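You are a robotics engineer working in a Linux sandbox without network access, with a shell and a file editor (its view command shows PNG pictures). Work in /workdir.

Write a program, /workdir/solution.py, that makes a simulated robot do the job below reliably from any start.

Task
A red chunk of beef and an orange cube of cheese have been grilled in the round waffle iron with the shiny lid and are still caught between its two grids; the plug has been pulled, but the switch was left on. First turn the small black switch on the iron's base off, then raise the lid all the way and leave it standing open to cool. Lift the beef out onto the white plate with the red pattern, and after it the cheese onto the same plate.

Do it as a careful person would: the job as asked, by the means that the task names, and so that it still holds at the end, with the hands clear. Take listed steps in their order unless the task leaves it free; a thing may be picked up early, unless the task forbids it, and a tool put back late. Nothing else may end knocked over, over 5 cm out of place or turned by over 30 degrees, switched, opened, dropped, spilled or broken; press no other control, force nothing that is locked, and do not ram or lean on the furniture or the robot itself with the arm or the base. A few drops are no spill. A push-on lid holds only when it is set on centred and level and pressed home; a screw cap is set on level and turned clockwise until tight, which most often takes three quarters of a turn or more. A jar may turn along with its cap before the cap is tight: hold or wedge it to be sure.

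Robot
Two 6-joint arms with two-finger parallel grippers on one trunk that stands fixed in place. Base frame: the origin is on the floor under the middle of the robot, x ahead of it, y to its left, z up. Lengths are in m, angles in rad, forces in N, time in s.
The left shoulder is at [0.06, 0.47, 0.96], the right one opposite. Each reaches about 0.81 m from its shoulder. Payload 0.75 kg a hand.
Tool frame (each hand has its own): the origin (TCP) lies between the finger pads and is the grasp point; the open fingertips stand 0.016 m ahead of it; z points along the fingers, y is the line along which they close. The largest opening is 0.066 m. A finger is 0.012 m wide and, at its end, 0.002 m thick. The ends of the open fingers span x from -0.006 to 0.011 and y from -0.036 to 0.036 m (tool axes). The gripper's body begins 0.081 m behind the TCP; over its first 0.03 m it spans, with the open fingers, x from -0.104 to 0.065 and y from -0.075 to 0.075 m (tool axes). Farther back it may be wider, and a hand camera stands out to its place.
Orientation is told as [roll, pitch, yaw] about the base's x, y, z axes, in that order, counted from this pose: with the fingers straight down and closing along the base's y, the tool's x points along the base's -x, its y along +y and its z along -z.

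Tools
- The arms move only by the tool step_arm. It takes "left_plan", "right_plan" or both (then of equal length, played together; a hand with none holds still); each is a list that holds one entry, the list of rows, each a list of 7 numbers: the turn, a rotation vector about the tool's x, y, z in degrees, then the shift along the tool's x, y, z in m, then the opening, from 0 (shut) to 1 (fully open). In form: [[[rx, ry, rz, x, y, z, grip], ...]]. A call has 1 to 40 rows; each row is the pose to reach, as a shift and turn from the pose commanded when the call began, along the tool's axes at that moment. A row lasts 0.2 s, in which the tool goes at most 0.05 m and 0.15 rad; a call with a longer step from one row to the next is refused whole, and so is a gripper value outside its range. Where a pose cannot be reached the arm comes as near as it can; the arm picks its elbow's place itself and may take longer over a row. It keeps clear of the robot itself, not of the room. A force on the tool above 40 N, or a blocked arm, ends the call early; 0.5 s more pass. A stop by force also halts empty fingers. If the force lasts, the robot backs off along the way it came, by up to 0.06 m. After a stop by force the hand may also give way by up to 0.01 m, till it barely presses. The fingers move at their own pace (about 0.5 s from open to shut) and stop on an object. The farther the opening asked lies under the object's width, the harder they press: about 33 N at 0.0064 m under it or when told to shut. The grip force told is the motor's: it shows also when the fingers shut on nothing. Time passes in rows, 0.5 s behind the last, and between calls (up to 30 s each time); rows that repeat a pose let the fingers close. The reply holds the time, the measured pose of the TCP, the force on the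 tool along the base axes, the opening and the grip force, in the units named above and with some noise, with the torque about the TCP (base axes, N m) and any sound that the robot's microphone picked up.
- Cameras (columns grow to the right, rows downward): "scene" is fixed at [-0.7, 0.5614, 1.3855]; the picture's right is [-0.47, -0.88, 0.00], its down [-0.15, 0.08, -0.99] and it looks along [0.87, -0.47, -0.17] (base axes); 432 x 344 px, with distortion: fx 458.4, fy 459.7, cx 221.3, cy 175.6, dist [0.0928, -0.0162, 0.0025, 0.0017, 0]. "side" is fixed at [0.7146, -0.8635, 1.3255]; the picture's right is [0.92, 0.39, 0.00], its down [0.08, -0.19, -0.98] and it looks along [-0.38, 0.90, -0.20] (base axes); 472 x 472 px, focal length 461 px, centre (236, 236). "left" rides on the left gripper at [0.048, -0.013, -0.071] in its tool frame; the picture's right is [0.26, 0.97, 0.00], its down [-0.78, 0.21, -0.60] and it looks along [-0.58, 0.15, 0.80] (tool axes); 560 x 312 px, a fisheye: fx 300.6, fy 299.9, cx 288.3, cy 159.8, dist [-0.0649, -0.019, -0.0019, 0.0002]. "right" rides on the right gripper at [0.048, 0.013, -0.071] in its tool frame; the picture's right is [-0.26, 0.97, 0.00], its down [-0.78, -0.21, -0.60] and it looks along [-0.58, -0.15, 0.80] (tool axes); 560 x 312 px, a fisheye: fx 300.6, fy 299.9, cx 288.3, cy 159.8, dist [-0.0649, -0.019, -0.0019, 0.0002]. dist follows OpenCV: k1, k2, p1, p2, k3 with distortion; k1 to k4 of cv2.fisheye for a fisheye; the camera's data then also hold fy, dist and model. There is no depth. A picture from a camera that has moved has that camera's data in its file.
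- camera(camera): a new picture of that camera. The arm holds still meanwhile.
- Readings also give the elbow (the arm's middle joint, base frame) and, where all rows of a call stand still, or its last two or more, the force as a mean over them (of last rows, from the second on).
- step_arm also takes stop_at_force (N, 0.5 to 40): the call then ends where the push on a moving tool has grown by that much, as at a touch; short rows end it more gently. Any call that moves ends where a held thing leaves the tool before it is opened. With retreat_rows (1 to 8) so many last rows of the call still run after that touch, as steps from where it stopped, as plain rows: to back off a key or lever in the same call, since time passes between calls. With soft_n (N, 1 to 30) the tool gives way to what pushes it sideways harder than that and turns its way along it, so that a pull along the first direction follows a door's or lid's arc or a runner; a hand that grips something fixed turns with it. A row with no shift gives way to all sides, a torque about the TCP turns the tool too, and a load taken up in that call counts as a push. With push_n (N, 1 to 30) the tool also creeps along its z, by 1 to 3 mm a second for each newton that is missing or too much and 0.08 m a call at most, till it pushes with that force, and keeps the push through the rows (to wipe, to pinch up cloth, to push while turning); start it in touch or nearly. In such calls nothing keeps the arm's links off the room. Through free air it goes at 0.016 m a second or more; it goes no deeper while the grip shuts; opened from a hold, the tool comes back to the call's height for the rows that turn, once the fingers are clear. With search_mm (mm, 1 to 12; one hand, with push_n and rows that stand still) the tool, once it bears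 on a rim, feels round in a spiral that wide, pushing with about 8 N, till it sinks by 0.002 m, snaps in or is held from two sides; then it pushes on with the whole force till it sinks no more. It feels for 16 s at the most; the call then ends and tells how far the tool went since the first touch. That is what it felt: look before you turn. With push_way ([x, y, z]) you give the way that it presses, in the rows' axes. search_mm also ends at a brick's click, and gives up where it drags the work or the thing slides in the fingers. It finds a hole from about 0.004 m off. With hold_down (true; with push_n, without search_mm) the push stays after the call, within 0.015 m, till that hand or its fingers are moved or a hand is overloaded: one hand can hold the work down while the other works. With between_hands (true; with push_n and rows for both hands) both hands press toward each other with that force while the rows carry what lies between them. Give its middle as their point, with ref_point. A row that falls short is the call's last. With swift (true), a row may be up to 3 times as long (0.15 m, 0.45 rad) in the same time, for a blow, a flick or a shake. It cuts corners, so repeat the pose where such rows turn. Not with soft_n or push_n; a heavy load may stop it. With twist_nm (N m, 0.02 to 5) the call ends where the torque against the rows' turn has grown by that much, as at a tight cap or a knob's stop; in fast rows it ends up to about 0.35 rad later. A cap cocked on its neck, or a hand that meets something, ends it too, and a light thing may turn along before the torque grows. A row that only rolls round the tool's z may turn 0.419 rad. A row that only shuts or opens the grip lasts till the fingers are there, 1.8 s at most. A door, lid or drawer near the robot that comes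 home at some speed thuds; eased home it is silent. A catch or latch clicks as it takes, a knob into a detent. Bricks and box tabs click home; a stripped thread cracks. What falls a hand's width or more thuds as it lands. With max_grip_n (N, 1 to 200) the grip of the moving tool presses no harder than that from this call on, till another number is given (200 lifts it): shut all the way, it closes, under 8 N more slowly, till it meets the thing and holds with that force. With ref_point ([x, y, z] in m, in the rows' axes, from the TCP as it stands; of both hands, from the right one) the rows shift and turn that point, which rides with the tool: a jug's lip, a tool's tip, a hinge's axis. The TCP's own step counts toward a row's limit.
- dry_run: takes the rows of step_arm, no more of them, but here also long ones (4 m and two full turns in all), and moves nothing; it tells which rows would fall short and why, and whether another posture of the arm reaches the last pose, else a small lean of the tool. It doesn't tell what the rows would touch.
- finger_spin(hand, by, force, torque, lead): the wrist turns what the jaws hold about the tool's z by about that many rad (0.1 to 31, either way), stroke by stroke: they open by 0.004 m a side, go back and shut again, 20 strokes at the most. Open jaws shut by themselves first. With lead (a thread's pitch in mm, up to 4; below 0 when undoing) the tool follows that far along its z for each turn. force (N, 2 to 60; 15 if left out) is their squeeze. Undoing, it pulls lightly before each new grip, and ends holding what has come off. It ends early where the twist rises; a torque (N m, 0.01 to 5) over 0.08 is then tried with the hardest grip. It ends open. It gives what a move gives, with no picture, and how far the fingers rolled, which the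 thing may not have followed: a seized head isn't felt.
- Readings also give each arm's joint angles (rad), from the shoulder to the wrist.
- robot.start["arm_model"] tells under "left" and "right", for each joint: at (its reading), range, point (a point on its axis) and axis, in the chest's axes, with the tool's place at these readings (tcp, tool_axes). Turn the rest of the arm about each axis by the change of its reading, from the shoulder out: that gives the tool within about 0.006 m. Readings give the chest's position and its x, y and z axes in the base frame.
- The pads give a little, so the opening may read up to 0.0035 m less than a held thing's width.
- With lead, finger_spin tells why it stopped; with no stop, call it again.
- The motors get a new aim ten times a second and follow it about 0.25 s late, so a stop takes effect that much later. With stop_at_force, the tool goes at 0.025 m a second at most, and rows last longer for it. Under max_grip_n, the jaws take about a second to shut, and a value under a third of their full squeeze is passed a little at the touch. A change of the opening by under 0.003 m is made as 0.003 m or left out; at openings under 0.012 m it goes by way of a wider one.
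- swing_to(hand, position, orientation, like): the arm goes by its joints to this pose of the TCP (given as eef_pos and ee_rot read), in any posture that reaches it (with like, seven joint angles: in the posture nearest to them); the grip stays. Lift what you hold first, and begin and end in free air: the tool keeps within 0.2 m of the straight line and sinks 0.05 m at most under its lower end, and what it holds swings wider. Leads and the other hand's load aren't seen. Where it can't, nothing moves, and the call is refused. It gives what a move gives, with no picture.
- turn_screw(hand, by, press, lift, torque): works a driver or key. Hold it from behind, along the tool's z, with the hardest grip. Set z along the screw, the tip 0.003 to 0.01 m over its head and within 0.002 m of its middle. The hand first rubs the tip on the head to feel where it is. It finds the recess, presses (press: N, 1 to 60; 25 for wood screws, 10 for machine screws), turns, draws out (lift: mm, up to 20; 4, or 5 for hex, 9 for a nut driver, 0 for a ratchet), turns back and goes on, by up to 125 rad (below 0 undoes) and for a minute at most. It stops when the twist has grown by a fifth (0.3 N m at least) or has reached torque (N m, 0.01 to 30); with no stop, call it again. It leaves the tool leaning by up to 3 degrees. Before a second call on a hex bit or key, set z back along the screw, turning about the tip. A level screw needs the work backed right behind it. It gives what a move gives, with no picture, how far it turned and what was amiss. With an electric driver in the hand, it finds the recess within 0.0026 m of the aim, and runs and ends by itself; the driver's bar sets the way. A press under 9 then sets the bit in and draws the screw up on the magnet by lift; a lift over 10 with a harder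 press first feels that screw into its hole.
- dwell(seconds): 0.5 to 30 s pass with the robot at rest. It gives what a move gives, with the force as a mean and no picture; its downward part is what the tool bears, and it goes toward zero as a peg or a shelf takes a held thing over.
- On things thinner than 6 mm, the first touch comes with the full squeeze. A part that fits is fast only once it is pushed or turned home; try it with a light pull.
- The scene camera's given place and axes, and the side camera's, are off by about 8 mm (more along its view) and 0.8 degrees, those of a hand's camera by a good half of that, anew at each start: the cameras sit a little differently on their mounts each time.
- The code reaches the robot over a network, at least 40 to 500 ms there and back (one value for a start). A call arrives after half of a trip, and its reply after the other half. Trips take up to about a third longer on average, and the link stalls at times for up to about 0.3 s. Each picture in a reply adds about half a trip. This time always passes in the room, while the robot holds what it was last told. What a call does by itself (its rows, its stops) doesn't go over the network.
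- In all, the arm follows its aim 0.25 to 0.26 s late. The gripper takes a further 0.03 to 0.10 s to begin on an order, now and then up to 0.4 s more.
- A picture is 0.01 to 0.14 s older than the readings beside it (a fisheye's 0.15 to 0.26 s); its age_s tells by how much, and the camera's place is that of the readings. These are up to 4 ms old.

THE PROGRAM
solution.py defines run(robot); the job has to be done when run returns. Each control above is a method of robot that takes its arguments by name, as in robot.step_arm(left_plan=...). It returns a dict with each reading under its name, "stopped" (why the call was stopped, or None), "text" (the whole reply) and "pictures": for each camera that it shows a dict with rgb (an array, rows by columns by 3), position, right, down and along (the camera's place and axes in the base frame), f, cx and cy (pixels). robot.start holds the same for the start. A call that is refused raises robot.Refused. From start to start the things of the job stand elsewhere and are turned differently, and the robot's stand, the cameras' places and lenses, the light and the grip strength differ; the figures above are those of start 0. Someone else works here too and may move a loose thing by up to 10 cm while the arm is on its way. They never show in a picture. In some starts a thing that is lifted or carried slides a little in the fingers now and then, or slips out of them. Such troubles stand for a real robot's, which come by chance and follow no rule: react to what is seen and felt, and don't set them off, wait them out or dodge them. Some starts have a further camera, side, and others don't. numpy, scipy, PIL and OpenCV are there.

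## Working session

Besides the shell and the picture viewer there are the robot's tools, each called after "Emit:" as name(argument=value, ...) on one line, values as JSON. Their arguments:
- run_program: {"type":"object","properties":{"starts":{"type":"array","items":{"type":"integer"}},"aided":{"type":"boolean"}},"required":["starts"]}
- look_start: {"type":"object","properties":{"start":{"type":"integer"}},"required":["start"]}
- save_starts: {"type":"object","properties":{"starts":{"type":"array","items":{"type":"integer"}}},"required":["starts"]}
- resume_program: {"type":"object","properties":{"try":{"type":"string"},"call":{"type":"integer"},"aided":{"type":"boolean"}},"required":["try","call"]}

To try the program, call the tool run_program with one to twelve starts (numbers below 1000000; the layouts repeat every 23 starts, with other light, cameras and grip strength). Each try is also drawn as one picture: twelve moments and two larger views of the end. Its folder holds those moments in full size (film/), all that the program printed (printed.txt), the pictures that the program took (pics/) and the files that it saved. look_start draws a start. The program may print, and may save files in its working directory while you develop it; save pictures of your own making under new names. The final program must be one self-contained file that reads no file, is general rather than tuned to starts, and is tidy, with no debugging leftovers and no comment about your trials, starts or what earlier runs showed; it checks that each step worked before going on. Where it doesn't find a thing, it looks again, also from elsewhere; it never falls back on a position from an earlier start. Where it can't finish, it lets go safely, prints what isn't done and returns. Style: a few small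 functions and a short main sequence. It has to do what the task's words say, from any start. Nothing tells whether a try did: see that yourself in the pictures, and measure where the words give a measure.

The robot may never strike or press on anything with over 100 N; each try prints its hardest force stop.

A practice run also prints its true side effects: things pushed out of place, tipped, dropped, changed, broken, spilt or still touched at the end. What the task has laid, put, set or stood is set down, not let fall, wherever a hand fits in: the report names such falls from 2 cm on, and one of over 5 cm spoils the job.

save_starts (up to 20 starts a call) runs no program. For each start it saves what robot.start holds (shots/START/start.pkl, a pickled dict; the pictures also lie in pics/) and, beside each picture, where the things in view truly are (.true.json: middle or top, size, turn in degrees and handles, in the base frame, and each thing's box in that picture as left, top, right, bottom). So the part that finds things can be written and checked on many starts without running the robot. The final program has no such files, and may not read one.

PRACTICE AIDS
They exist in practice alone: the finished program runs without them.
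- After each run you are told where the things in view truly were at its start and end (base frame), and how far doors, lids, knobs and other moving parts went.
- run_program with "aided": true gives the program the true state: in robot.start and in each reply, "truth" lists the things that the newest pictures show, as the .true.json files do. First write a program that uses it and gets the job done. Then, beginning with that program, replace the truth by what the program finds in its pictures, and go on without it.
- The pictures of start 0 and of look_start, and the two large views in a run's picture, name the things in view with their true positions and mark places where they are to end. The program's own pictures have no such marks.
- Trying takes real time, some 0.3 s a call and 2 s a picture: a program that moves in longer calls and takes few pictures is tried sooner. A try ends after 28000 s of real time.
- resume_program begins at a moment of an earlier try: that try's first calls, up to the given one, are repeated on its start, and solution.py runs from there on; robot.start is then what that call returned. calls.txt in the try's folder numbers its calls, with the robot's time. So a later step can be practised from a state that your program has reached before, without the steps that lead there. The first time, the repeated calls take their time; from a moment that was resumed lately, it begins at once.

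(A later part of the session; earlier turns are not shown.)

```bash
cd /workdir; python3 -c "
import json,glob,os,pickle
for s in range(23):
    T={}
    for f in glob.glob(f'shots/{s}/pics/*.true.json'):
        for t in json.load(open(f))['things']: T[t['name']]=t
    d=pickle.load(open(f'shots/{s}/start.pkl','rb'))
    print(s, list(d['pictures']), d['left_eef_pos'], d['chest position'], d['pictures']['scene']['position'])
    for n,t in T.items():
        print('    ',n,{k:v for k,v in t.items() if k not in('name','box')})
" | cut -c1-260; python3 -c "
import cv2,scipy,numpy,PIL;print(cv2.__version__,scipy.__version__,numpy.__version__,PIL.__version__)"; python3 -c "import torch"; python3 -c "import sklearn"; python3 -c "import matplotlib"; which gcc g++ cc
```

```text
0 ['scene', 'right', 'left', 'side'] [0.3001, 0.4697, 1.1579] [-0.0, -0.0001, 0.9601] [-0.7     0.5614  1.3855]
     waffle iron lid {'centre': [0.597, 0.28, 0.996], 'handles': [[0.469, 0.28, 1.005]], 'moves': 'turns', 'axis': [0.0, 1.0, 0.0], 'pivot': [0.702, 0.28, 0.977], 'now': 5.4, 'shut_open': [0.0, 100.0]}
     beef chunk {'centre': [0.601, 0.247, 0.965], 'size': [0.045, 0.035, 0.03], 'yaw': 90.0, 'tilt': 0, 'foot_top_z': [0.95, 0.98]}
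     cake plate {'centre': [0.513, 0.002, 0.912], 'size': [0.18, 0.18, 0.024], 'yaw': 98.0, 'tilt': 0, 'foot_top_z': [0.9, 0.924]}
     cheese cube {'centre': [0.6, 0.312, 0.964], 'size': [0.036, 0.03, 0.028], 'yaw': 90.0, 'tilt': 0, 'foot_top_z': [0.95, 0.978]}
     kitchen scale tare button {'centre': [0.514, -0.335, 0.919], 'handles': [[0.514, -0.335, 0.921]], 'moves': 'slides', 'axis': [0.0, 0.0, -1.0], 'now': -0.0, 'shut_open': [0.0, 0.002]}
     waffle iron {'centre': [0.602, 0.28, 0.936], 'size': [0.216, 0.22, 0.072], 'yaw': -90.0, 'tilt': 0, 'foot_top_z': [0.9, 0.972]}
     kitchen scale {'centre': [0.6, -0.28, 0.909], 'size': [0.17, 0.22, 0.018], 'yaw': -90.0, 'tilt': 0, 'foot_top_z': [0.9, 0.918]}
1 ['scene', 'right', 'left', 'side'] [0.3005, 0.4703, 1.1579] [0.0, -0.0, 0.96] [ 0.5212 -0.621   1.8201]
     waffle iron switch {'centre': [0.436, 0.18, 0.93], 'handles': [[0.431, 0.18, 0.933]], 'moves': 'turns', 'axis': [0.0, 1.0, 0.0], 'pivot': [0.447, 0.18, 0.925], 'now': 50.0, 'shut_open': [0.0, 50.0]}
     waffle iron lid {'centre': [0.547, 0.18, 0.996], 'handles': [[0.419, 0.18, 1.005]], 'moves': 'turns', 'axis': [0.0, 1.0, 0.0], 'pivot': [0.652, 0.18, 0.977], 'now': 5.4, 'shut_open': [0.0, 100.0]}
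     cake plate {'centre': [0.542, -0.079, 0.912], 'size': [0.18, 0.18, 0.024], 'yaw': 156.0, 'tilt': 0, 'foot_top_z': [0.9, 0.924]}
     kitchen scale tare button {'centre': [0.464, -0.435, 0.919], 'handles': [[0.464, -0.435, 0.921]], 'moves': 'slides', 'axis': [0.0, 0.0, -1.0], 'now': -0.0, 'shut_open': [0.0, 0.002]}
     kitchen scale {'centre': [0.55, -0.38, 0.909], 'size': [0.17, 0.22, 0.018], 'yaw': -90.0, 'tilt': 0, 'foot_top_z': [0.9, 0.918]}
     waffle iron {'centre': [0.552, 0.18, 0.936], 'size': [0.216, 0.22, 0.072], 'yaw': -90.0, 'tilt': 0, 'foot_top_z': [0.9, 0.972]}
2 ['scene', 'right', 'left', 'side'] [0.3004, 0.4695, 1.1575] [0.0001, -0.0002, 0.96] [ 0.5818 -0.8931  1.8283]
     waffle iron switch {'centre': [0.336, -0.17, 0.93], 'handles': [[0.331, -0.17, 0.933]], 'moves': 'turns', 'axis': [0.0, 1.0, 0.0], 'pivot': [0.347, -0.17, 0.925], 'now': 50.0, 'shut_open': [0.0, 50.0]}
     waffle iron lid {'centre': [0.447, -0.17, 0.996], 'handles': [[0.319, -0.17, 1.005]], 'moves': 'turns', 'axis': [0.0, 1.0, 0.0], 'pivot': [0.552, -0.17, 0.977], 'now': 5.4, 'shut_open': [0.0, 100.0]}
     cake plate {'centre': [0.41, -0.501, 0.912], 'size': [0.18, 0.18, 0.024], 'yaw': 146.0, 'tilt': 0, 'foot_top_z': [0.9, 0.924]}
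     kitchen scale {'centre': [0.45, -0.73, 0.909], 'size': [0.17, 0.22, 0.018], 'yaw': -90.0, 'tilt': 0, 'foot_top_z': [0.9, 0.918]}
     kitchen scale tare button {'centre': [0.364, -0.785, 0.919], 'handles': [[0.364, -0.785, 0.921]], 'moves': 'slides', 'axis': [0.0, 0.0, -1.0], 'now': -0.0, 'shut_open': [0.0, 0.002]}
     waffle iron {'centre': [0.452, -0.17, 0.936], 'size': [0.216, 0.22, 0.072], 'yaw': -90.0, 'tilt': 0, 'foot_top_z': [0.9, 0.972]}
     rolling pin {'centre': [0.66, -0.5, 0.928], 'size': [0.42, 0.056, 0.056], 'yaw': 92.0, 'tilt': 0, 'foot_top_z': [0.9, 0.956]}
     baking right drawer {'centre': [0.498, -0.579, 0.772], 'handles': [[0.3, -0.579, 0.785]], 'moves': 'slides', 'axis': [-1.0, 0.0, 0.0], 'now': 0.0, 'shut_open': [0.0, 0.345]}
3 ['scene', 'right', 'left', 'side'] [0.3002, 0.47, 1.1579] [0.0, -0.0001, 0.9599] [-0.587   0.3906  1.3457]
     waffle iron switch {'centre': [0.286, 0.18, 0.93], 'handles': [[0.281, 0.18, 0.933]], 'moves': 'turns', 'axis': [0.0, 1.0, 0.0], 'pivot': [0.297, 0.18, 0.925], 'now': 50.0, 'shut_open': [0.0, 50.0]}
     waffle iron lid {'centre': [0.397, 0.18, 0.996], 'handles': [[0.269, 0.18, 1.005]], 'moves': 'turns', 'axis': [0.0, 1.0, 0.0], 'pivot': [0.502, 0.18, 0.977], 'now': 5.4, 'shut_open': [0.0, 100.0]}
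     beef chunk {'centre': [0.401, 0.147, 0.965], 'size': [0.045, 0.035, 0.03], 'yaw': 90.0, 'tilt': 0, 'foot_top_z': [0.95, 0.98]}
     cake plate {'centre': [0.395, -0.085, 0.912], 'size': [0.18, 0.18, 0.024], 'yaw': 177.0, 'tilt': 0, 'foot_top_z': [0.9, 0.924]}
     cheese cube {'centre': [0.4, 0.212, 0.964], 'size': [0.036, 0.03, 0.028], 'yaw': 90.0, 'tilt': 0, 'foot_top_z': [0.95, 0.978]}
     kitchen scale tare button {'centre': [0.314, -0.435, 0.919], 'handles': [[0.314, -0.435, 0.921]], 'moves': 'slides', 'axis': [0.0, 0.0, -1.0], 'now': -0.0, 'shut_open': [0.0, 0.002]}
     kitchen scale {'centre': [0.4, -0.38, 0.909], 'size': [0.17, 0.22, 0.018], 'yaw': -90.0, 'tilt': 0, 'foot_top_z': [0.9, 0.918]}
     waffle iron plug {'centre': [0.53, 0.35, 0.921], 'size': [0.036, 0.04, 0.043], 'yaw': 90.0, 'tilt': 0, 'foot_top_z': [0.9, 0.943]}
     waffle iron {'centre': [0.402, 0.18, 0.936], 'size': [0.216, 0.22, 0.072], 'yaw': -90.0, 'tilt': 0, 'foot_top_z': [0.9, 0.972]}
     thyme tin {'centre': [0.656, -0.415, 1.391], 'size': [0.056, 0.032, 0.082], 'yaw': -90.0, 'tilt': 0, 'foot_top_z': [1.35, 1.432]}
     baking left drawer {'centre': [0.448, 0.329, 0.772], 'handles': [[0.25, 0.329, 0.785]], 'moves': 'slides', 'axis': [-1.0, 0.0, 0.0], 'now': 0.0, 'shut_open': [0.0, 0.345]}
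     sage tin {'centre': [0.657, -0.339, 1.391], 'size': [0.056, 0.032, 0.082], 'yaw': -97.0, 'tilt': 0, 'foot_top_z': [1.35, 1.432]}
     sifter crank {'centre': [0.73, 0.565, 1.067], 'handles': [[0.73, 0.583, 1.055]], 'moves': 'turns', 'axis': [0.0, -1.0, 0.0], 'pivot': [0.73, 0.518, 1.1], 'now': 0.0, 'shut_open': [0.0, 360.0]}
4 ['scene', 'right', 'left', 'side'] [0.3005, 0.4694, 1.158] [-0.0, 0.0, 0.9601] [ 0.6508 -0.5153  1.8928]
     waffle iron switch {'centre': [0.436, 0.28, 0.93], 'handles': [[0.431, 0.28, 0.933]], 'moves': 'turns', 'axis': [0.0, 1.0, 0.0], 'pivot': [0.447, 0.28, 0.925], 'now': 50.0, 'shut_open': [0.0, 50.0]}
     waffle iron lid {'centre': [0.547, 0.28, 0.996], 'handles': [[0.419, 0.28, 1.005]], 'moves': 'turns', 'axis': [0.0, 1.0, 0.0], 'pivot': [0.652, 0.28, 0.977], 'now': 5.4, 'shut_open': [0.0, 100.0]}
     cake plate {'centre': [0.604, -0.049, 0.912], 'size': [0.18, 0.18, 0.024], 'yaw': -77.0, 'tilt': 0, 'foot_top_z': [0.9, 0.924]}
     kitchen scale tare button {'centre': [0.464, -0.335, 0.919], 'handles': [[0.464, -0.335, 0.921]], 'moves': 'slides', 'axis': [0.0, 0.0, -1.0], 'now': -0.0, 'shut_open': [0.0, 0.002]}
     waffle iron {'centre': [0.552, 0.28, 0.936], 'size': [0.216, 0.22, 0.072], 'yaw': -90.0, 'tilt': 0, 'foot_top_z': [0.9, 0.972]}
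     kitchen scale {'centre': [0.55, -0.28, 0.909], 'size': [0.17, 0.22, 0.018], 'yaw': -90.0, 'tilt': 0, 'foot_top_z': [0.9, 0.918]}
     waffle iron plug {'centre': [0.68, 0.45, 0.921], 'size': [0.036, 0.04, 0.043], 'yaw': 90.0, 'tilt': 0, 'foot_top_z': [0.9, 0.943]}
5 ['scene', 'right', 'left', 'side'] [0.3002, 0.4704, 1.1584] [0.0001, -0.0001, 0.96] [ 0.6794 -0.9628  1.9313]
     waffle iron switch {'centre': [0.436, 0.28, 0.93], 'handles': [[0.431, 0.28, 0.933]], 'moves': 'turns', 'axis': [0.0, 1.0, 0.0], 'pivot': [0.447, 0.28, 0.925], 'now': 50.0, 'shut_open': [0.0, 50.0]}
     waffle iron lid {'centre': [0.547, 0.28, 0.996], 'handles': [[0.419, 0.28, 1.005]], 'moves': 'turns', 'axis': [0.0, 1.0, 0.0], 'pivot': [0.652, 0.28, 0.977], 'now': 5.4, 'shut_open': [0.0, 100.0]}
     cake plate {'centre': [0.531, -0.061, 0.912], 'size': [0.18, 0.18, 0.024], 'yaw': 74.0, 'tilt': 0, 'foot_top_z': [0.9, 0.924]}
     kitchen scale tare button {'centre': [0.464, -0.335, 0.919], 'handles': [[0.464, -0.335, 0.921]], 'moves': 'slides', 'axis': [0.0, 0.0, -1.0], 'now': -0.0, 'shut_open': [0.0, 0.002]}
     waffle iron {'centre': [0.552, 0.28, 0.936], 'size': [0.216, 0.22, 0.072], 'yaw': -90.0, 'tilt': 0, 'foot_top_z': [0.9, 0.972]}
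     kitchen scale {'centre': [0.55, -0.28, 0.909], 'size': [0.17, 0.22, 0.018], 'yaw': -90.0, 'tilt': 0, 'foot_top_z': [0.9, 0.918]}
     waffle iron plug {'centre': [0.68, 0.45, 0.921], 'size': [0.036, 0.04, 0.043], 'yaw': 90.0, 'tilt': 0, 'foot_top_z': [0.9, 0.943]}
6 ['scene', 'right', 'left', 'side'] [0.3004, 0.4694, 1.1582] [-0.0, -0.0, 0.9598] [ 0.7419 -0.5098  1.8313]
     waffle iron switch {'centre': [0.436, 0.28, 0.93], 'handles': [[0.431, 0.28, 0.933]], 'moves': 'turns', 'axis': [0.0, 1.0, 0.0], 'pivot': [0.447, 0.28, 0.925], 'now': 50.0, 'shut_open': [0.0, 50.0]}
     waffle iron lid {'centre': [0.547, 0.28, 0.996], 'handles': [[0.419, 0.28, 1.005]], 'moves': 'turns', 'axis': [0.0, 1.0, 0.0], 'pivot': [0.652, 0.28, 0.977], 'now': 5.4, 'shut_open': [0.0, 100.0]}
     cake plate {'centre': [0.484, -0.069, 0.912], 'size': [0.18, 0.18, 0.024], 'yaw': 167.0, 'tilt': 0, 'foot_top_z': [0.9, 0.924]}
     cheese cube {'centre': [0.55, 0.312, 0.964], 'size': [0.036, 0.03, 0.028], 'yaw': 90.0, 'tilt': 0, 'foot_top_z': [0.95, 0.978]}
     kitchen scale tare button {'centre': [0.464, -0.335, 0.919], 'handles': [[0.464, -0.335, 0.921]], 'moves': 'slides', 'axis': [0.0, 0.0, -1.0], 'now': -0.0, 'shut_open': [0.0, 0.002]}
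     waffle iron {'centre': [0.552, 0.28, 0.936], 'size': [0.216, 0.22, 0.072], 'yaw': -90.0, 'tilt': 0, 'foot_top_z': [0.9, 0.972]}
     kitchen scale {'centre': [0.55, -0.28, 0.909], 'size': [0.17, 0.22, 0.018], 'yaw': -90.0, 'tilt': 0, 'foot_top_z': [0.9, 0.918]}
     waffle iron plug {'centre': [0.68, 0.45, 0.921], 'size': [0.036, 0.04, 0.043], 'yaw': 90.0, 'tilt': 0, 'foot_top_z': [0.9, 0.943]}
7 ['scene', 'right', 'left', 'side'] [0.3007, 0.4702, 1.1579] [-0.0, -0.0001, 0.96] [ 0.0708 -0.8637  1.3028]
     waffle iron switch {'centre': [0.386, 0.23, 0.93], 'handles': [[0.381, 0.23, 0.933]], 'moves': 'turns', 'axis': [0.0, 1.0, 0.0], 'pivot': [0.397, 0.23, 0.925], 'now': 50.0, 'shut_open': [0.0, 50.0]}
     waffle iron lid {'centre': [0.497, 0.23, 0.996], 'handles': [[0.369, 0.23, 1.005]], 'moves': 'turns', 'axis': [0.0, 1.0, 0.0], 'pivot': [0.602, 0.23, 0.977], 'now': 5.4, 'shut_open': [0.0, 100.0]}
     beef chunk {'centre': [0.501, 0.197, 0.965], 'size': [0.045, 0.035, 0.03], 'yaw': 90.0, 'tilt': 0, 'foot_top_z': [0.95, 0.98]}
     cake plate {'centre': [0.435, -0.075, 0.912], 'size': [0.18, 0.18, 0.024], 'yaw': 175.0, 'tilt': 0, 'foot_top_z': [0.9, 0.924]}
     cheese cube {'centre': [0.5, 0.262, 0.964], 'size': [0.036, 0.03, 0.028], 'yaw': 90.0, 'tilt': 0, 'foot_top_z': [0.95, 0.978]}
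     kitchen scale {'centre': [0.5, -0.33, 0.909], 'size': [0.17, 0.22, 0.018], 'yaw': -90.0, 'tilt': 0, 'foot_top_z': [0.9, 0.918]}
     waffle iron {'centre': [0.502, 0.23, 0.936], 'size': [0.216, 0.22, 0.072], 'yaw': -90.0, 'tilt': 0, 'foot_top_z': [0.9, 0.972]}
     waffle iron plug {'centre': [0.63, 0.4, 0.921], 'size': [0.036, 0.04, 0.043], 'yaw': 90.0, 'tilt': 0, 'foot_top_z': [0.9, 0.943]}
8 ['scene', 'right', 'left', 'side'] [0.3002, 0.4698, 1.1578] [0.0, 0.0001, 0.9598] [ 0.4774 -0.5176  1.9035]
     waffle iron switch {'centre': [0.386, 0.18, 0.93], 'handles': [[0.381, 0.18, 0.933]], 'moves': 'turns', 'axis': [0.0, 1.0, 0.0], 'pivot': [0.397, 0.18, 0.925], 'now': 50.0, 'shut_open': [0.0, 50.0]}
     waffle iron lid {'centre': [0.497, 0.18, 0.996], 'handles': [[0.369, 0.18, 1.005]], 'moves': 'turns', 'axis': [0.0, 1.0, 0.0], 'pivot': [0.602, 0.18, 0.977], 'now': 5.4, 'shut_open': [0.0, 100.0]}
     cake plate {'centre': [0.416, -0.179, 0.912], 'size': [0.18, 0.18, 0.024], 'yaw': 84.0, 'tilt': 0, 'foot_top_z': [0.9, 0.924]}
     kitchen scale tare button {'centre': [0.414, -0.435, 0.919], 'handles': [[0.414, -0.435, 0.921]], 'moves': 'slides', 'axis': [0.0, 0.0, -1.0], 'now': -0.0, 'shut_open': [0.0, 0.002]}
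     kitchen scale {'centre': [0.5, -0.38, 0.909], 'size': [0.17, 0.22, 0.018], 'yaw': -90.0, 'tilt': 0, 'foot_top_z': [0.9, 0.918]}
     waffle iron plug {'centre': [0.63, 0.35, 0.921], 'size': [0.036, 0.04, 0.043], 'yaw': 90.0, 'tilt': 0, 'foot_top_z': [0.9, 0.943]}
     waffle iron {'centre': [0.502, 0.18, 0.936], 'size': [0.216, 0.22, 0.072], 'yaw': -90.0, 'tilt': 0, 'foot_top_z': [0.9, 0.972]}
9 ['scene', 'right', 'left', 'side'] [0.3002, 0.4698, 1.1578] [0.0001, 0.0001, 0.9599] [-1.6299  1.0465  1.5839]
     waffle iron switch {'centre': [0.286, 0.18, 0.93], 'handles': [[0.281, 0.18, 0.933]], 'moves': 'turns', 'axis': [0.0, 1.0, 0.0], 'pivot': [0.297, 0.18, 0.925], 'now': 50.0, 'shut_open': [0.0, 50.0]}
     waffle iron lid {'centre': [0.397, 0.18, 0.996], 'handles': [[0.269, 0.18, 1.005]], 'moves': 'turns', 'axis': [0.0, 1.0, 0.0], 'pivot': [0.502, 0.18, 0.977], 'now': 5.4, 'shut_open': [0.0, 100.0]}
     beef chunk {'centre': [0.401, 0.147, 0.965], 'size': [0.045, 0.035, 0.03], 'yaw': 90.0, 'tilt': 0, 'foot_top_z': [0.95, 0.98]}
     cake plate {'centre': [0.378, -0.169, 0.912], 'size': [0.18, 0.18, 0.024], 'yaw': -80.0, 'tilt': 0, 'foot_top_z': [0.9, 0.924]}
     cheese cube {'centre': [0.4, 0.212, 0.964], 'size': [0.036, 0.03, 0.028], 'yaw': 90.0, 'tilt': 0, 'foot_top_z': [0.95, 0.978]}
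     kitchen scale tare button {'centre': [0.314, -0.435, 0.919], 'handles': [[0.314, -0.435, 0.921]], 'moves': 'slides', 'axis': [0.0, 0.0, -1.0], 'now': -0.0, 'shut_open': [0.0, 0.002]}
     kitchen scale {'centre': [0.4, -0.38, 0.909], 'size': [0.17, 0.22, 0.018], 'yaw': -90.0, 'tilt': 0, 'foot_top_z': [0.9, 0.918]}
     waffle iron plug {'centre': [0.53, 0.35, 0.921], 'size': [0.036, 0.04, 0.043], 'yaw': 90.0, 'tilt': 0, 'foot_top_z': [0.9, 0.943]}
     waffle iron {'centre': [0.402, 0.18, 0.936], 'size': [0.216, 0.22, 0.072], 'yaw': -90.0, 'tilt': 0, 'foot_top_z': [0.9, 0.972]}
     thyme tin {'centre': [0.656, -0.415, 1.391], 'size': [0.056, 0.032, 0.082], 'yaw': -90.0, 'tilt': 0, 'foot_top_z': [1.35, 1.432]}
     baking left drawer {'centre': [0.448, 0.329, 0.772], 'handles': [[0.25, 0.329, 0.785]], 'moves': 'slides', 'axis': [-1.0, 0.0, 0.0], 'now': 0.0, 'shut_open': [0.0, 0.345]}
     sage tin {'centre': [0.657, -0.339, 1.391], 'size': [0.056, 0.032, 0.082], 'yaw': -97.0, 'tilt': 0, 'foot_top_z': [1.35, 1.432]}
     sifter crank {'centre': [0.73, 0.565, 1.067], 'handles': [[0.73, 0.583, 1.055]], 'moves': 'turns', 'axis': [0.0, -1.0, 0.0], 'pivot': [0.73, 0.518, 1.1], 'now': 0.0, 'shut_open': [0.0, 360.0]}
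10 ['scene', 'right', 'left', 'side'] [0.3006, 0.47, 1.1579] [-0.0, -0.0, 0.9599] [ 0.4261 -0.8981  1.3352]
     waffle iron switch {'centre': [0.436, 0.23, 0.93], 'handles': [[0.431, 0.23, 0.933]], 'moves': 'turns', 'axis': [0.0, 1.0, 0.0], 'pivot': [0.447, 0.23, 0.925], 'now': 50.0, 'shut_open': [0.0, 50.0]}
< truncated lines 97-119 >
...965], 'size': [0.045, 0.035, 0.03], 'yaw': 90.0, 'tilt': 0, 'foot_top_z': [0.95, 0.98]}
     cake plate {'centre': [0.544, -0.169, 0.912], 'size': [0.18, 0.18, 0.024], 'yaw': -172.0, 'tilt': 0, 'foot_top_z': [0.9, 0.924]}
     kitchen scale tare button {'centre': [0.414, -0.435, 0.919], 'handles': [[0.414, -0.435, 0.921]], 'moves': 'slides', 'axis': [0.0, 0.0, -1.0], 'now': -0.0, 'shut_open': [0.0, 0.002]}
     kitchen scale {'centre': [0.5, -0.38, 0.909], 'size': [0.17, 0.22, 0.018], 'yaw': -90.0, 'tilt': 0, 'foot_top_z': [0.9, 0.918]}
     waffle iron plug {'centre': [0.63, 0.35, 0.921], 'size': [0.036, 0.04, 0.043], 'yaw': 90.0, 'tilt': 0, 'foot_top_z': [0.9, 0.943]}
     waffle iron {'centre': [0.502, 0.18, 0.936], 'size': [0.216, 0.22, 0.072], 'yaw': -90.0, 'tilt': 0, 'foot_top_z': [0.9, 0.972]}
13 ['scene', 'right', 'left', 'side'] [0.3002, 0.47, 1.1577] [0.0, -0.0001, 0.9599] [ 0.4749 -1.0664  1.903 ]
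     waffle iron switch {'centre': [0.436, -0.37, 0.93], 'handles': [[0.431, -0.37, 0.933]], 'moves': 'turns', 'axis': [0.0, 1.0, 0.0], 'pivot': [0.447, -0.37, 0.925], 'now': 50.0, 'shut_open': [0.0, 50.0]}
     waffle iron lid {'centre': [0.547, -0.37, 0.996], 'handles': [[0.419, -0.37, 1.005]], 'moves': 'turns', 'axis': [0.0, 1.0, 0.0], 'pivot': [0.652, -0.37, 0.977], 'now': 5.4, 'shut_open': [0.0, 100.0]}
     cake plate {'centre': [0.536, -0.667, 0.912], 'size': [0.18, 0.18, 0.024], 'yaw': 140.0, 'tilt': 0, 'foot_top_z': [0.9, 0.924]}
     waffle iron {'centre': [0.552, -0.37, 0.936], 'size': [0.216, 0.22, 0.072], 'yaw': -90.0, 'tilt': 0, 'foot_top_z': [0.9, 0.972]}
14 ['scene', 'right', 'left', 'side'] [0.3001, 0.4701, 1.1582] [-0.0001, -0.0001, 0.9599] [ 0.5322 -1.2965  1.3839]
     waffle iron switch {'centre': [0.386, 0.08, 0.93], 'handles': [[0.381, 0.08, 0.933]], 'moves': 'turns', 'axis': [0.0, 1.0, 0.0], 'pivot': [0.397, 0.08, 0.925], 'now': 50.0, 'shut_open': [0.0, 50.0]}
     waffle iron lid {'centre': [0.497, 0.08, 0.996], 'handles': [[0.369, 0.08, 1.005]], 'moves': 'turns', 'axis': [0.0, 1.0, 0.0], 'pivot': [0.602, 0.08, 0.977], 'now': 5.4, 'shut_open': [0.0, 100.0]}
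     beef chunk {'centre': [0.501, 0.047, 0.965], 'size': [0.045, 0.035, 0.03], 'yaw': 90.0, 'tilt': 0, 'foot_top_z': [0.95, 0.98]}
     cake plate {'centre': [0.532, -0.233, 0.912], 'size': [0.18, 0.18, 0.024], 'yaw': 135.0, 'tilt': 0, 'foot_top_z': [0.9, 0.924]}
     cheese cube {'centre': [0.5, 0.112, 0.964], 'size': [0.036, 0.03, 0.028], 'yaw': 90.0, 'tilt': 0, 'foot_top_z': [0.95, 0.978]}
     kitchen scale tare button {'centre': [0.414, -0.535, 0.919], 'handles': [[0.414, -0.535, 0.921]], 'moves': 'slides', 'axis': [0.0, 0.0, -1.0], 'now': -0.0, 'shut_open': [0.0, 0.002]}
     kitchen scale {'centre': [0.5, -0.48, 0.909], 'size': [0.17, 0.22, 0.018], 'yaw': -90.0, 'tilt': 0, 'foot_top_z': [0.9, 0.918]}
15 ['scene', 'right', 'left', 'side'] [0.3002, 0.4696, 1.1586] [0.0001, 0.0001, 0.9601] [ 0.6272 -0.5011  1.8896]
     waffle iron switch {'centre': [0.436, 0.23, 0.93], 'handles': [[0.431, 0.23, 0.933]], 'moves': 'turns', 'axis': [0.0, 1.0, 0.0], 'pivot': [0.447, 0.23, 0.925], 'now': 50.0, 'shut_open': [0.0, 50.0]}
     waffle iron lid {'centre': [0.547, 0.23, 0.996], 'handles': [[0.419, 0.23, 1.005]], 'moves': 'turns', 'axis': [0.0, 1.0, 0.0], 'pivot': [0.652, 0.23, 0.977], 'now': 5.4, 'shut_open': [0.0, 100.0]}
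     cake plate {'centre': [0.489, -0.091, 0.912], 'size': [0.18, 0.18, 0.024], 'yaw': -17.0, 'tilt': 0, 'foot_top_z': [0.9, 0.924]}
     kitchen scale tare button {'centre': [0.464, -0.385, 0.919], 'handles': [[0.464, -0.385, 0.921]], 'moves': 'slides', 'axis': [0.0, 0.0, -1.0], 'now': -0.0, 'shut_open': [0.0, 0.002]}
     kitchen scale {'centre': [0.55, -0.33, 0.909], 'size': [0.17, 0.22, 0.018], 'yaw': -90.0, 'tilt': 0, 'foot_top_z': [0.9, 0.918]}
     waffle iron {'centre': [0.552, 0.23, 0.936], 'size': [0.216, 0.22, 0.072], 'yaw': -90.0, 'tilt': 0, 'foot_top_z': [0.9, 0.972]}
16 ['scene', 'right', 'left', 'side'] [0.3007, 0.4702, 1.1582] [-0.0001, -0.0002, 0.96] [ 0.3752 -0.6087  1.8358]
     waffle iron switch {'centre': [0.336, 0.13, 0.93], 'handles': [[0.331, 0.13, 0.933]], 'moves': 'turns', 'axis': [0.0, 1.0, 0.0], 'pivot': [0.347, 0.13, 0.925], 'now': 50.0, 'shut_open': [0.0, 50.0]}
     waffle iron lid {'centre': [0.447, 0.13, 0.996], 'handles': [[0.319, 0.13, 1.005]], 'moves': 'turns', 'axis': [0.0, 1.0, 0.0], 'pivot': [0.552, 0.13, 0.977], 'now': 5.4, 'shut_open': [0.0, 100.0]}
     beef chunk {'centre': [0.451, 0.097, 0.965], 'size': [0.045, 0.035, 0.03], 'yaw': 90.0, 'tilt': 0, 'foot_top_z': [0.95, 0.98]}
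     cake plate {'centre': [0.392, -0.182, 0.912], 'size': [0.18, 0.18, 0.024], 'yaw': -175.0, 'tilt': 0, 'foot_top_z': [0.9, 0.924]}
     kitchen scale tare button {'centre': [0.364, -0.485, 0.919], 'handles': [[0.364, -0.485, 0.921]], 'moves': 'slides', 'axis': [0.0, 0.0, -1.0], 'now': -0.0, 'shut_open': [0.0, 0.002]}
     kitchen scale {'centre': [0.45, -0.43, 0.909], 'size': [0.17, 0.22, 0.018], 'yaw': -90.0, 'tilt': 0, 'foot_top_z': [0.9, 0.918]}
     waffle iron plug {'centre': [0.58, 0.3, 0.921], 'size': [0.036, 0.04, 0.043], 'yaw': 90.0, 'tilt': 0, 'foot_top_z': [0.9, 0.943]}
     waffle iron {'centre': [0.452, 0.13, 0.936], 'size': [0.216, 0.22, 0.072], 'yaw': -90.0, 'tilt': 0, 'foot_top_z': [0.9, 0.972]}
17 ['scene', 'right', 'left', 'side'] [0.3002, 0.4705, 1.1579] [-0.0, -0.0, 0.9601] [-1.0229  0.9493  1.578 ]
     waffle iron switch {'centre': [0.336, 0.13, 0.93], 'handles': [[0.331, 0.13, 0.933]], 'moves': 'turns', 'axis': [0.0, 1.0, 0.0], 'pivot': [0.347, 0.13, 0.925], 'now': 50.0, 'shut_open': [0.0, 50.0]}
     waffle iron lid {'centre': [0.447, 0.13, 0.996], 'handles': [[0.319, 0.13, 1.005]], 'moves': 'turns', 'axis': [0.0, 1.0, 0.0], 'pivot': [0.552, 0.13, 0.977], 'now': 5.4, 'shut_open': [0.0, 100.0]}
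     beef chunk {'centre': [0.451, 0.097, 0.965], 'size': [0.045, 0.035, 0.03], 'yaw': 90.0, 'tilt': 0, 'foot_top_z': [0.95, 0.98]}
     cake plate {'centre': [0.481, -0.104, 0.912], 'size': [0.18, 0.18, 0.024], 'yaw': -179.0, 'tilt': 0, 'foot_top_z': [0.9, 0.924]}
     cheese cube {'centre': [0.45, 0.162, 0.964], 'size': [0.036, 0.03, 0.028], 'yaw': 90.0, 'tilt': 0, 'foot_top_z': [0.95, 0.978]}
     kitchen scale tare button {'centre': [0.364, -0.485, 0.919], 'handles': [[0.364, -0.485, 0.921]], 'moves': 'slides', 'axis': [0.0, 0.0, -1.0], 'now': -0.0, 'shut_open': [0.0, 0.002]}
     kitchen scale {'centre': [0.45, -0.43, 0.909], 'size': [0.17, 0.22, 0.018], 'yaw': -90.0, 'tilt': 0, 'foot_top_z': [0.9, 0.918]}
     waffle iron plug {'centre': [0.58, 0.3, 0.921], 'size': [0.036, 0.04, 0.043], 'yaw': 90.0, 'tilt': 0, 'foot_top_z': [0.9, 0.943]}
     waffle iron {'centre': [0.452, 0.13, 0.936], 'size': [0.216, 0.22, 0.072], 'yaw': -90.0, 'tilt': 0, 'foot_top_z': [0.9, 0.972]}
18 ['scene', 'right', 'left', 'side'] [0.3004, 0.4704, 1.1576] [-0.0, -0.0, 0.9601] [-0.6683 -0.5004  1.3136]
     waffle iron switch {'centre': [0.286, -0.12, 0.93], 'handles': [[0.281, -0.12, 0.933]], 'moves': 'turns', 'axis': [0.0, 1.0, 0.0], 'pivot': [0.297, -0.12, 0.925], 'now': 50.0, 'shut_open': [0.0, 50.0]}
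     waffle iron lid {'centre': [0.397, -0.12, 0.996], 'handles': [[0.269, -0.12, 1.005]], 'moves': 'turns', 'axis': [0.0, 1.0, 0.0], 'pivot': [0.502, -0.12, 0.977], 'now': 5.4, 'shut_open': [0.0, 100.0]}
     beef chunk {'centre': [0.401, -0.153, 0.965], 'size': [0.045, 0.035, 0.03], 'yaw': 90.0, 'tilt': 0, 'foot_top_z': [0.95, 0.98]}
     cake plate {'centre': [0.367, -0.39, 0.912], 'size': [0.18, 0.18, 0.024], 'yaw': -82.0, 'tilt': 0, 'foot_top_z': [0.9, 0.924]}
     cheese cube {'centre': [0.4, -0.088, 0.964], 'size': [0.036, 0.03, 0.028], 'yaw': 90.0, 'tilt': 0, 'foot_top_z': [0.95, 0.978]}
     kitchen scale {'centre': [0.4, -0.68, 0.909], 'size': [0.17, 0.22, 0.018], 'yaw': -90.0, 'tilt': 0, 'foot_top_z': [0.9, 0.918]}
     kitchen scale tare button {'centre': [0.314, -0.735, 0.919], 'handles': [[0.314, -0.735, 0.921]], 'moves': 'slides', 'axis': [0.0, 0.0, -1.0], 'now': -0.0, 'shut_open': [0.0, 0.002]}
     rolling pin {'centre': [0.61, -0.45, 0.928], 'size': [0.42, 0.056, 0.056], 'yaw': 92.0, 'tilt': 0, 'foot_top_z': [0.9, 0.956]}
     baking right drawer {'centre': [0.448, -0.529, 0.772], 'handles': [[0.25, -0.529, 0.785]], 'moves': 'slides', 'axis': [-1.0, 0.0, 0.0], 'now': 0.0, 'shut_open': [0.0, 0.345]}
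     paprika tin {'centre': [0.657, -0.488, 1.391], 'size': [0.056, 0.032, 0.082], 'yaw': -76.0, 'tilt': 0, 'foot_top_z': [1.35, 1.432]}
     waffle iron {'centre': [0.402, -0.12, 0.936], 'size': [0.216, 0.22, 0.072], 'yaw': -90.0, 'tilt': 0, 'foot_top_z': [0.9, 0.972]}
     allspice tin {'centre': [0.659, -0.413, 1.391], 'size': [0.056, 0.032, 0.082], 'yaw': -81.0, 'tilt': 0, 'foot_top_z': [1.35, 1.432]}
     mustard tin {'centre': [0.658, -0.562, 1.391], 'size': [0.056, 0.032, 0.082], 'yaw': -88.0, 'tilt': 0, 'foot_top_z': [1.35, 1.432]}
     nutmeg tin {'centre': [0.656, -0.338, 1.391], 'size': [0.056, 0.032, 0.082], 'yaw': -98.0, 'tilt': 0, 'foot_top_z': [1.35, 1.432]}
19 ['scene', 'right', 'left', 'side'] [0.3002, 0.4699, 1.158] [0.0001, 0.0001, 0.96] [-1.0335  1.0226  1.4396]
     waffle iron switch {'centre': [0.336, 0.13, 0.93], 'handles': [[0.331, 0.13, 0.933]], 'moves': 'turns', 'axis': [0.0, 1.0, 0.0], 'pivot': [0.347, 0.13, 0.925], 'now': 50.0, 'shut_open': [0.0, 50.0]}
     waffle iron lid {'centre': [0.447, 0.13, 0.996], 'handles': [[0.319, 0.13, 1.005]], 'moves': 'turns', 'axis': [0.0, 1.0, 0.0], 'pivot': [0.552, 0.13, 0.977], 'now': 5.4, 'shut_open': [0.0, 100.0]}
     beef chunk {'centre': [0.451, 0.097, 0.965], 'size': [0.045, 0.035, 0.03], 'yaw': 90.0, 'tilt': 0, 'foot_top_z': [0.95, 0.98]}
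     cake plate {'centre': [0.427, -0.201, 0.912], 'size': [0.18, 0.18, 0.024], 'yaw': 158.0, 'tilt': 0, 'foot_top_z': [0.9, 0.924]}
     cheese cube {'centre': [0.45, 0.162, 0.964], 'size': [0.036, 0.03, 0.028], 'yaw': 90.0, 'tilt': 0, 'foot_top_z': [0.95, 0.978]}
     kitchen scale tare button {'centre': [0.364, -0.485, 0.919], 'handles': [[0.364, -0.485, 0.921]], 'moves': 'slides', 'axis': [0.0, 0.0, -1.0], 'now': -0.0, 'shut_open': [0.0, 0.002]}
     kitchen scale {'centre': [0.45, -0.43, 0.909], 'size': [0.17, 0.22, 0.018], 'yaw': -90.0, 'tilt': 0, 'foot_top_z': [0.9, 0.918]}
     waffle iron plug {'centre': [0.58, 0.3, 0.921], 'size': [0.036, 0.04, 0.043], 'yaw': 90.0, 'tilt': 0, 'foot_top_z': [0.9, 0.943]}
     waffle iron {'centre': [0.452, 0.13, 0.936], 'size': [0.216, 0.22, 0.072], 'yaw': -90.0, 'tilt': 0, 'foot_top_z': [0.9, 0.972]}
20 ['scene', 'right', 'left', 'side'] [0.3005, 0.4707, 1.1582] [-0.0, 0.0, 0.96] [ 0.489  -0.7026  1.6972]
     waffle iron switch {'centre': [0.286, 0.18, 0.93], 'handles': [[0.281, 0.18, 0.933]], 'moves': 'turns', 'axis': [0.0, 1.0, 0.0], 'pivot': [0.297, 0.18, 0.925], 'now': 50.0, 'shut_open': [0.0, 50.0]}
     waffle iron lid {'centre': [0.397, 0.18, 0.996], 'handles': [[0.269, 0.18, 1.005]], 'moves': 'turns', 'axis': [0.0, 1.0, 0.0], 'pivot': [0.502, 0.18, 0.977], 'now': 5.4, 'shut_open': [0.0, 100.0]}
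     cake plate {'centre': [0.346, -0.139, 0.912], 'size': [0.18, 0.18, 0.024], 'yaw': -42.0, 'tilt': 0, 'foot_top_z': [0.9, 0.924]}
     kitchen scale tare button {'centre': [0.314, -0.435, 0.919], 'handles': [[0.314, -0.435, 0.921]], 'moves': 'slides', 'axis': [0.0, 0.0, -1.0], 'now': -0.0, 'shut_open': [0.0, 0.002]}
     kitchen scale {'centre': [0.4, -0.38, 0.909], 'size': [0.17, 0.22, 0.018], 'yaw': -90.0, 'tilt': 0, 'foot_top_z': [0.9, 0.918]}
     waffle iron plug {'centre': [0.53, 0.35, 0.921], 'size': [0.036, 0.04, 0.043], 'yaw': 90.0, 'tilt': 0, 'foot_top_z': [0.9, 0.943]}
     waffle iron {'centre': [0.402, 0.18, 0.936], 'size': [0.216, 0.22, 0.072], 'yaw': -90.0, 'tilt': 0, 'foot_top_z': [0.9, 0.972]}
     sifter crank {'centre': [0.73, 0.565, 1.067], 'handles': [[0.73, 0.583, 1.055]], 'moves': 'turns', 'axis': [0.0, -1.0, 0.0], 'pivot': [0.73, 0.518, 1.1], 'now': 0.0, 'shut_open': [0.0, 360.0]}
21 ['scene', 'right', 'left', 'side'] [0.3008, 0.4704, 1.1576] [-0.0001, -0.0002, 0.9598] [ 0.5076 -0.6707  1.7582]
     waffle iron switch {'centre': [0.386, 0.18, 0.93], 'handles': [[0.381, 0.18, 0.933]], 'moves': 'turns', 'axis': [0.0, 1.0, 0.0], 'pivot': [0.397, 0.18, 0.925], 'now': 50.0, 'shut_open': [0.0, 50.0]}
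     waffle iron lid {'centre': [0.497, 0.18, 0.996], 'handles': [[0.369, 0.18, 1.005]], 'moves': 'turns', 'axis': [0.0, 1.0, 0.0], 'pivot': [0.602, 0.18, 0.977], 'now': 5.4, 'shut_open': [0.0, 100.0]}
     cake plate {'centre': [0.501, -0.112, 0.912], 'size': [0.18, 0.18, 0.024], 'yaw': -36.0, 'tilt': 0, 'foot_top_z': [0.9, 0.924]}
     kitchen scale tare button {'centre': [0.414, -0.435, 0.919], 'handles': [[0.414, -0.435, 0.921]], 'moves': 'slides', 'axis': [0.0, 0.0, -1.0], 'now': -0.0, 'shut_open': [0.0, 0.002]}
     kitchen scale {'centre': [0.5, -0.38, 0.909], 'size': [0.17, 0.22, 0.018], 'yaw': -90.0, 'tilt': 0, 'foot_top_z': [0.9, 0.918]}
     waffle iron plug {'centre': [0.63, 0.35, 0.921], 'size': [0.036, 0.04, 0.043], 'yaw': 90.0, 'tilt': 0, 'foot_top_z': [0.9, 0.943]}
     waffle iron {'centre': [0.502, 0.18, 0.936], 'size': [0.216, 0.22, 0.072], 'yaw': -90.0, 'tilt': 0, 'foot_top_z': [0.9, 0.972]}
22 ['scene', 'right', 'left', 'side'] [0.3003, 0.47, 1.1586] [-0.0, 0.0, 0.9599] [ 0.5289 -0.5359  1.872 ]
     waffle iron switch {'centre': [0.386, 0.18, 0.93], 'handles': [[0.381, 0.18, 0.933]], 'moves': 'turns', 'axis': [0.0, 1.0, 0.0], 'pivot': [0.397, 0.18, 0.925], 'now': 50.0, 'shut_open': [0.0, 50.0]}
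     waffle iron lid {'centre': [0.497, 0.18, 0.996], 'handles': [[0.369, 0.18, 1.005]], 'moves': 'turns', 'axis': [0.0, 1.0, 0.0], 'pivot': [0.602, 0.18, 0.977], 'now': 5.4, 'shut_open': [0.0, 100.0]}
     beef chunk {'centre': [0.501, 0.147, 0.965], 'size': [0.045, 0.035, 0.03], 'yaw': 90.0, 'tilt': 0, 'foot_top_z': [0.95, 0.98]}
     cake plate {'centre': [0.462, -0.148, 0.912], 'size': [0.18, 0.18, 0.024], 'yaw': -38.0, 'tilt': 0, 'foot_top_z': [0.9, 0.924]}
     kitchen scale tare button {'centre': [0.414, -0.435, 0.919], 'handles': [[0.414, -0.435, 0.921]], 'moves': 'slides', 'axis': [0.0, 0.0, -1.0], 'now': -0.0, 'shut_open': [0.0, 0.002]}
     kitchen scale {'centre': [0.5, -0.38, 0.909], 'size': [0.17, 0.22, 0.018], 'yaw': -90.0, 'tilt': 0, 'foot_top_z': [0.9, 0.918]}
     waffle iron plug {'centre': [0.63, 0.35, 0.921], 'size': [0.036, 0.04, 0.043], 'yaw': 90.0, 'tilt': 0, 'foot_top_z': [0.9, 0.943]}
     waffle iron {'centre': [0.502, 0.18, 0.936], 'size': [0.216, 0.22, 0.072], 'yaw': -90.0, 'tilt': 0, 'foot_top_z': [0.9, 0.972]}
4.12.0 1.16.1 2.3.5 12.3.0Traceback (most recent call last):
  File "<string>", line 1, in <module>
    import torch
ModuleNotFoundError: No module named 'torch'
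Traceback (most recent call last):
  File "<string>", line 1, in <module>
    import sklearn
ModuleNotFoundError: No module named 'sklearn'
Traceback (most recent call last):
  File "<string>", line 1, in <module>
    import matplotlib
ModuleNotFoundError: No module named 'matplotlib'
which: no gcc in (/usr/local/sbin:/usr/local/bin:/usr/sbin:/usr/bin:/sbin:/bin)
which: no g++ in (/usr/local/sbin:/usr/local/bin:/usr/sbin:/usr/bin:/sbin:/bin)
which: no cc in (/usr/local/sbin:/usr/local/bin:/usr/sbin:/usr/bin:/sbin:/bin)
```

```bash
cd /workdir; mkdir -p dev; cat > dev/common.py <<'E'
import json,glob,os,pickle,numpy as np,cv2
def truth(s):
    T={}
    for f in glob.glob(f'/workdir/shots/{s}/pics/*.true.json'):
        for t in json.load(open(f))['things']: T[t['name']]=t
    return T
def start(s): return pickle.load(open(f'/workdir/shots/{s}/start.pkl','rb'))
def montage(ims,cols,path,size=None,labels=None):
    if size: ims=[cv2.resize(i,size,interpolation=cv2.INTER_CUBIC) for i in ims]
    h=max(i.shape[0] for i in ims); w=max(i.shape[1] for i in ims)
    rows=(len(ims)+cols-1)//cols
    M=np.zeros((rows*h,cols*w,3),np.uint8)
    for k,i in enumerate(ims):
        r,c=divmod(k,cols); M[r*h:r*h+i.shape[0],c*w:c*w+i.shape[1]]=i
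        if labels: cv2.putText(M,str(labels[k]),(c*w+3,r*h+14),0,0.5,(255,0,255),1)
    cv2.imwrite(path,M[...,::-1])
E
cd dev; python3 -c "
from common import *
for s in range(23):
    T=truth(s); d=start(s)
    w=T['waffle iron']['centre']; p=T['cake plate']['centre']
    print(s,w[:2],T['waffle iron']['yaw'],'plate',p[:2],np.round(np.array(p[:2])-w[:2],3),'scene',d['pictures']['scene']['position'].round(2),'side',d['pictures']['side']['position'].round(2), d['pictures']['scene']['rgb'].shape,d['pictures']['scene']['f'],d['pictures']['left']['f'])
montage([start(s)['pictures']['scene']['rgb'] for s in range(12)],4,'m1.png',labels=range(12))
montage([start(s)['pictures']['scene']['rgb'] for s in range(12,23)],4,'m2.png',labels=range(12,23))
montage([start(s)['pictures']['side']['rgb'] for s in range(12)],4,'m3.png',labels=range(12))
"
```

```text
0 [0.602, 0.28] -90.0 plate [0.513, 0.002] [-0.089 -0.278] scene [-0.7   0.56  1.39] side [ 0.71 -0.86  1.33] (344, 432, 3) 458.4 300.6
1 [0.552, 0.18] -90.0 plate [0.542, -0.079] [-0.01  -0.259] scene [ 0.52 -0.62  1.82] side [-0.17  0.33  1.82] (344, 432, 3) 372.1 300.6
2 [0.452, -0.17] -90.0 plate [0.41, -0.501] [-0.042 -0.331] scene [ 0.58 -0.89  1.83] side [0.67 0.77 1.73] (344, 432, 3) 304.2 300.6
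3 [0.402, 0.18] -90.0 plate [0.395, -0.085] [-0.007 -0.265] scene [-0.59  0.39  1.35] side [-1.69  0.92  1.59] (344, 432, 3) 458.4 300.6
4 [0.552, 0.28] -90.0 plate [0.604, -0.049] [ 0.052 -0.329] scene [ 0.65 -0.52  1.89] side [0.59 0.54 1.89] (344, 432, 3) 341.8 300.6
5 [0.552, 0.28] -90.0 plate [0.531, -0.061] [-0.021 -0.341] scene [ 0.68 -0.96  1.93] side [-0.07  0.53  1.76] (344, 432, 3) 458.4 300.6
6 [0.552, 0.28] -90.0 plate [0.484, -0.069] [-0.068 -0.349] scene [ 0.74 -0.51  1.83] side [-0.65  1.84  1.69] (344, 432, 3) 352.8 300.6
7 [0.502, 0.23] -90.0 plate [0.435, -0.075] [-0.067 -0.305] scene [ 0.07 -0.86  1.3 ] side [0.15 1.63 1.41] (344, 432, 3) 458.4 300.6
8 [0.502, 0.18] -90.0 plate [0.416, -0.179] [-0.086 -0.359] scene [ 0.48 -0.52  1.9 ] side [0.67 0.07 2.01] (344, 432, 3) 346.8 300.6
9 [0.402, 0.18] -90.0 plate [0.378, -0.169] [-0.024 -0.349] scene [-1.63  1.05  1.58] side [-0.84  0.6   1.49] (344, 432, 3) 458.4 300.6
10 [0.552, 0.23] -90.0 plate [0.533, -0.093] [-0.019 -0.323] scene [ 0.43 -0.9   1.34] side [ 0.51 -0.52  1.91] (344, 432, 3) 431.4 300.6
11 [0.402, 0.18] -90.0 plate [0.371, -0.107] [-0.031 -0.287] scene [-1.24  0.63  1.63] side [ 0.46 -1.    1.91] (344, 432, 3) 458.4 300.6
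12 [0.502, 0.18] -90.0 plate [0.544, -0.169] [ 0.042 -0.349] scene [ 0.68 -0.53  1.84] side [0.64 0.22 2.01] (344, 432, 3) 317.2 300.6
13 [0.552, -0.37] -90.0 plate [0.536, -0.667] [-0.016 -0.297] scene [ 0.47 -1.07  1.9 ] side [0.32 0.74 1.91] (344, 432, 3) 330.5 300.6Traceback (most recent call last):
  File "<string>", line 5, in <module>
    w=T['waffle iron']['centre']; p=T['cake plate']['centre']
      ~^^^^^^^^^^^^^^^
KeyError: 'waffle iron'
```

View /workdir/dev/m1.png

```text
The path /workdir/dev/m1.png does not exist. Please provide a valid path.
```

View /workdir/dev/m3.png

```text
The path /workdir/dev/m3.png does not exist. Please provide a valid path.
```

```bash
cd /workdir/dev; python3 -c "
from common import *
for s in range(14,23):
    T=truth(s); d=start(s)
    w=T['waffle iron lid']['centre']; p=T['cake plate']['centre']
    print(s,w[:2],'plate',p[:2],np.round(np.array(p[:2])-w[:2],3),'scene',d['pictures']['scene']['position'].round(2),'side',d['pictures']['side']['position'].round(2), d['pictures']['scene']['rgb'].shape,d['pictures']['scene']['f'],d['pictures']['left']['f'])
montage([start(s)['pictures']['scene']['rgb'] for s in range(12)],4,'m1.png',labels=range(12))
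montage([start(s)['pictures']['scene']['rgb'] for s in range(12,23)],4,'m2.png',labels=range(12,23))
montage([start(s)['pictures']['side']['rgb'] for s in range(12)],4,'m3.png',labels=range(12))
"
```

```text
14 [0.497, 0.08] plate [0.532, -0.233] [ 0.035 -0.313] scene [ 0.53 -1.3   1.38] side [-0.16  0.83  1.33] (344, 432, 3) 458.4 300.6
15 [0.547, 0.23] plate [0.489, -0.091] [-0.058 -0.321] scene [ 0.63 -0.5   1.89] side [0.68 0.95 1.95] (344, 432, 3) 362.6 300.6
16 [0.447, 0.13] plate [0.392, -0.182] [-0.055 -0.312] scene [ 0.38 -0.61  1.84] side [0.16 0.61 1.84] (344, 432, 3) 350.8 300.6
17 [0.447, 0.13] plate [0.481, -0.104] [ 0.034 -0.234] scene [-1.02  0.95  1.58] side [ 0.62 -0.03  2.01] (344, 432, 3) 458.4 300.6
18 [0.397, -0.12] plate [0.367, -0.39] [-0.03 -0.27] scene [-0.67 -0.5   1.31] side [-1.32 -0.85  1.42] (344, 432, 3) 458.4 300.6
19 [0.447, 0.13] plate [0.427, -0.201] [-0.02  -0.331] scene [-1.03  1.02  1.44] side [-0.45  0.56  1.32] (344, 432, 3) 458.4 300.6
20 [0.397, 0.18] plate [0.346, -0.139] [-0.051 -0.319] scene [ 0.49 -0.7   1.7 ] side [0.53 0.68 1.7 ] (344, 432, 3) 317.5 300.6
21 [0.497, 0.18] plate [0.501, -0.112] [ 0.004 -0.292] scene [ 0.51 -0.67  1.76] side [0.42 0.69 1.76] (344, 432, 3) 340.2 300.6
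22 [0.497, 0.18] plate [0.462, -0.148] [-0.035 -0.328] scene [ 0.53 -0.54  1.87] side [0.08 0.62 1.79] (344, 432, 3) 331.3 300.6
```

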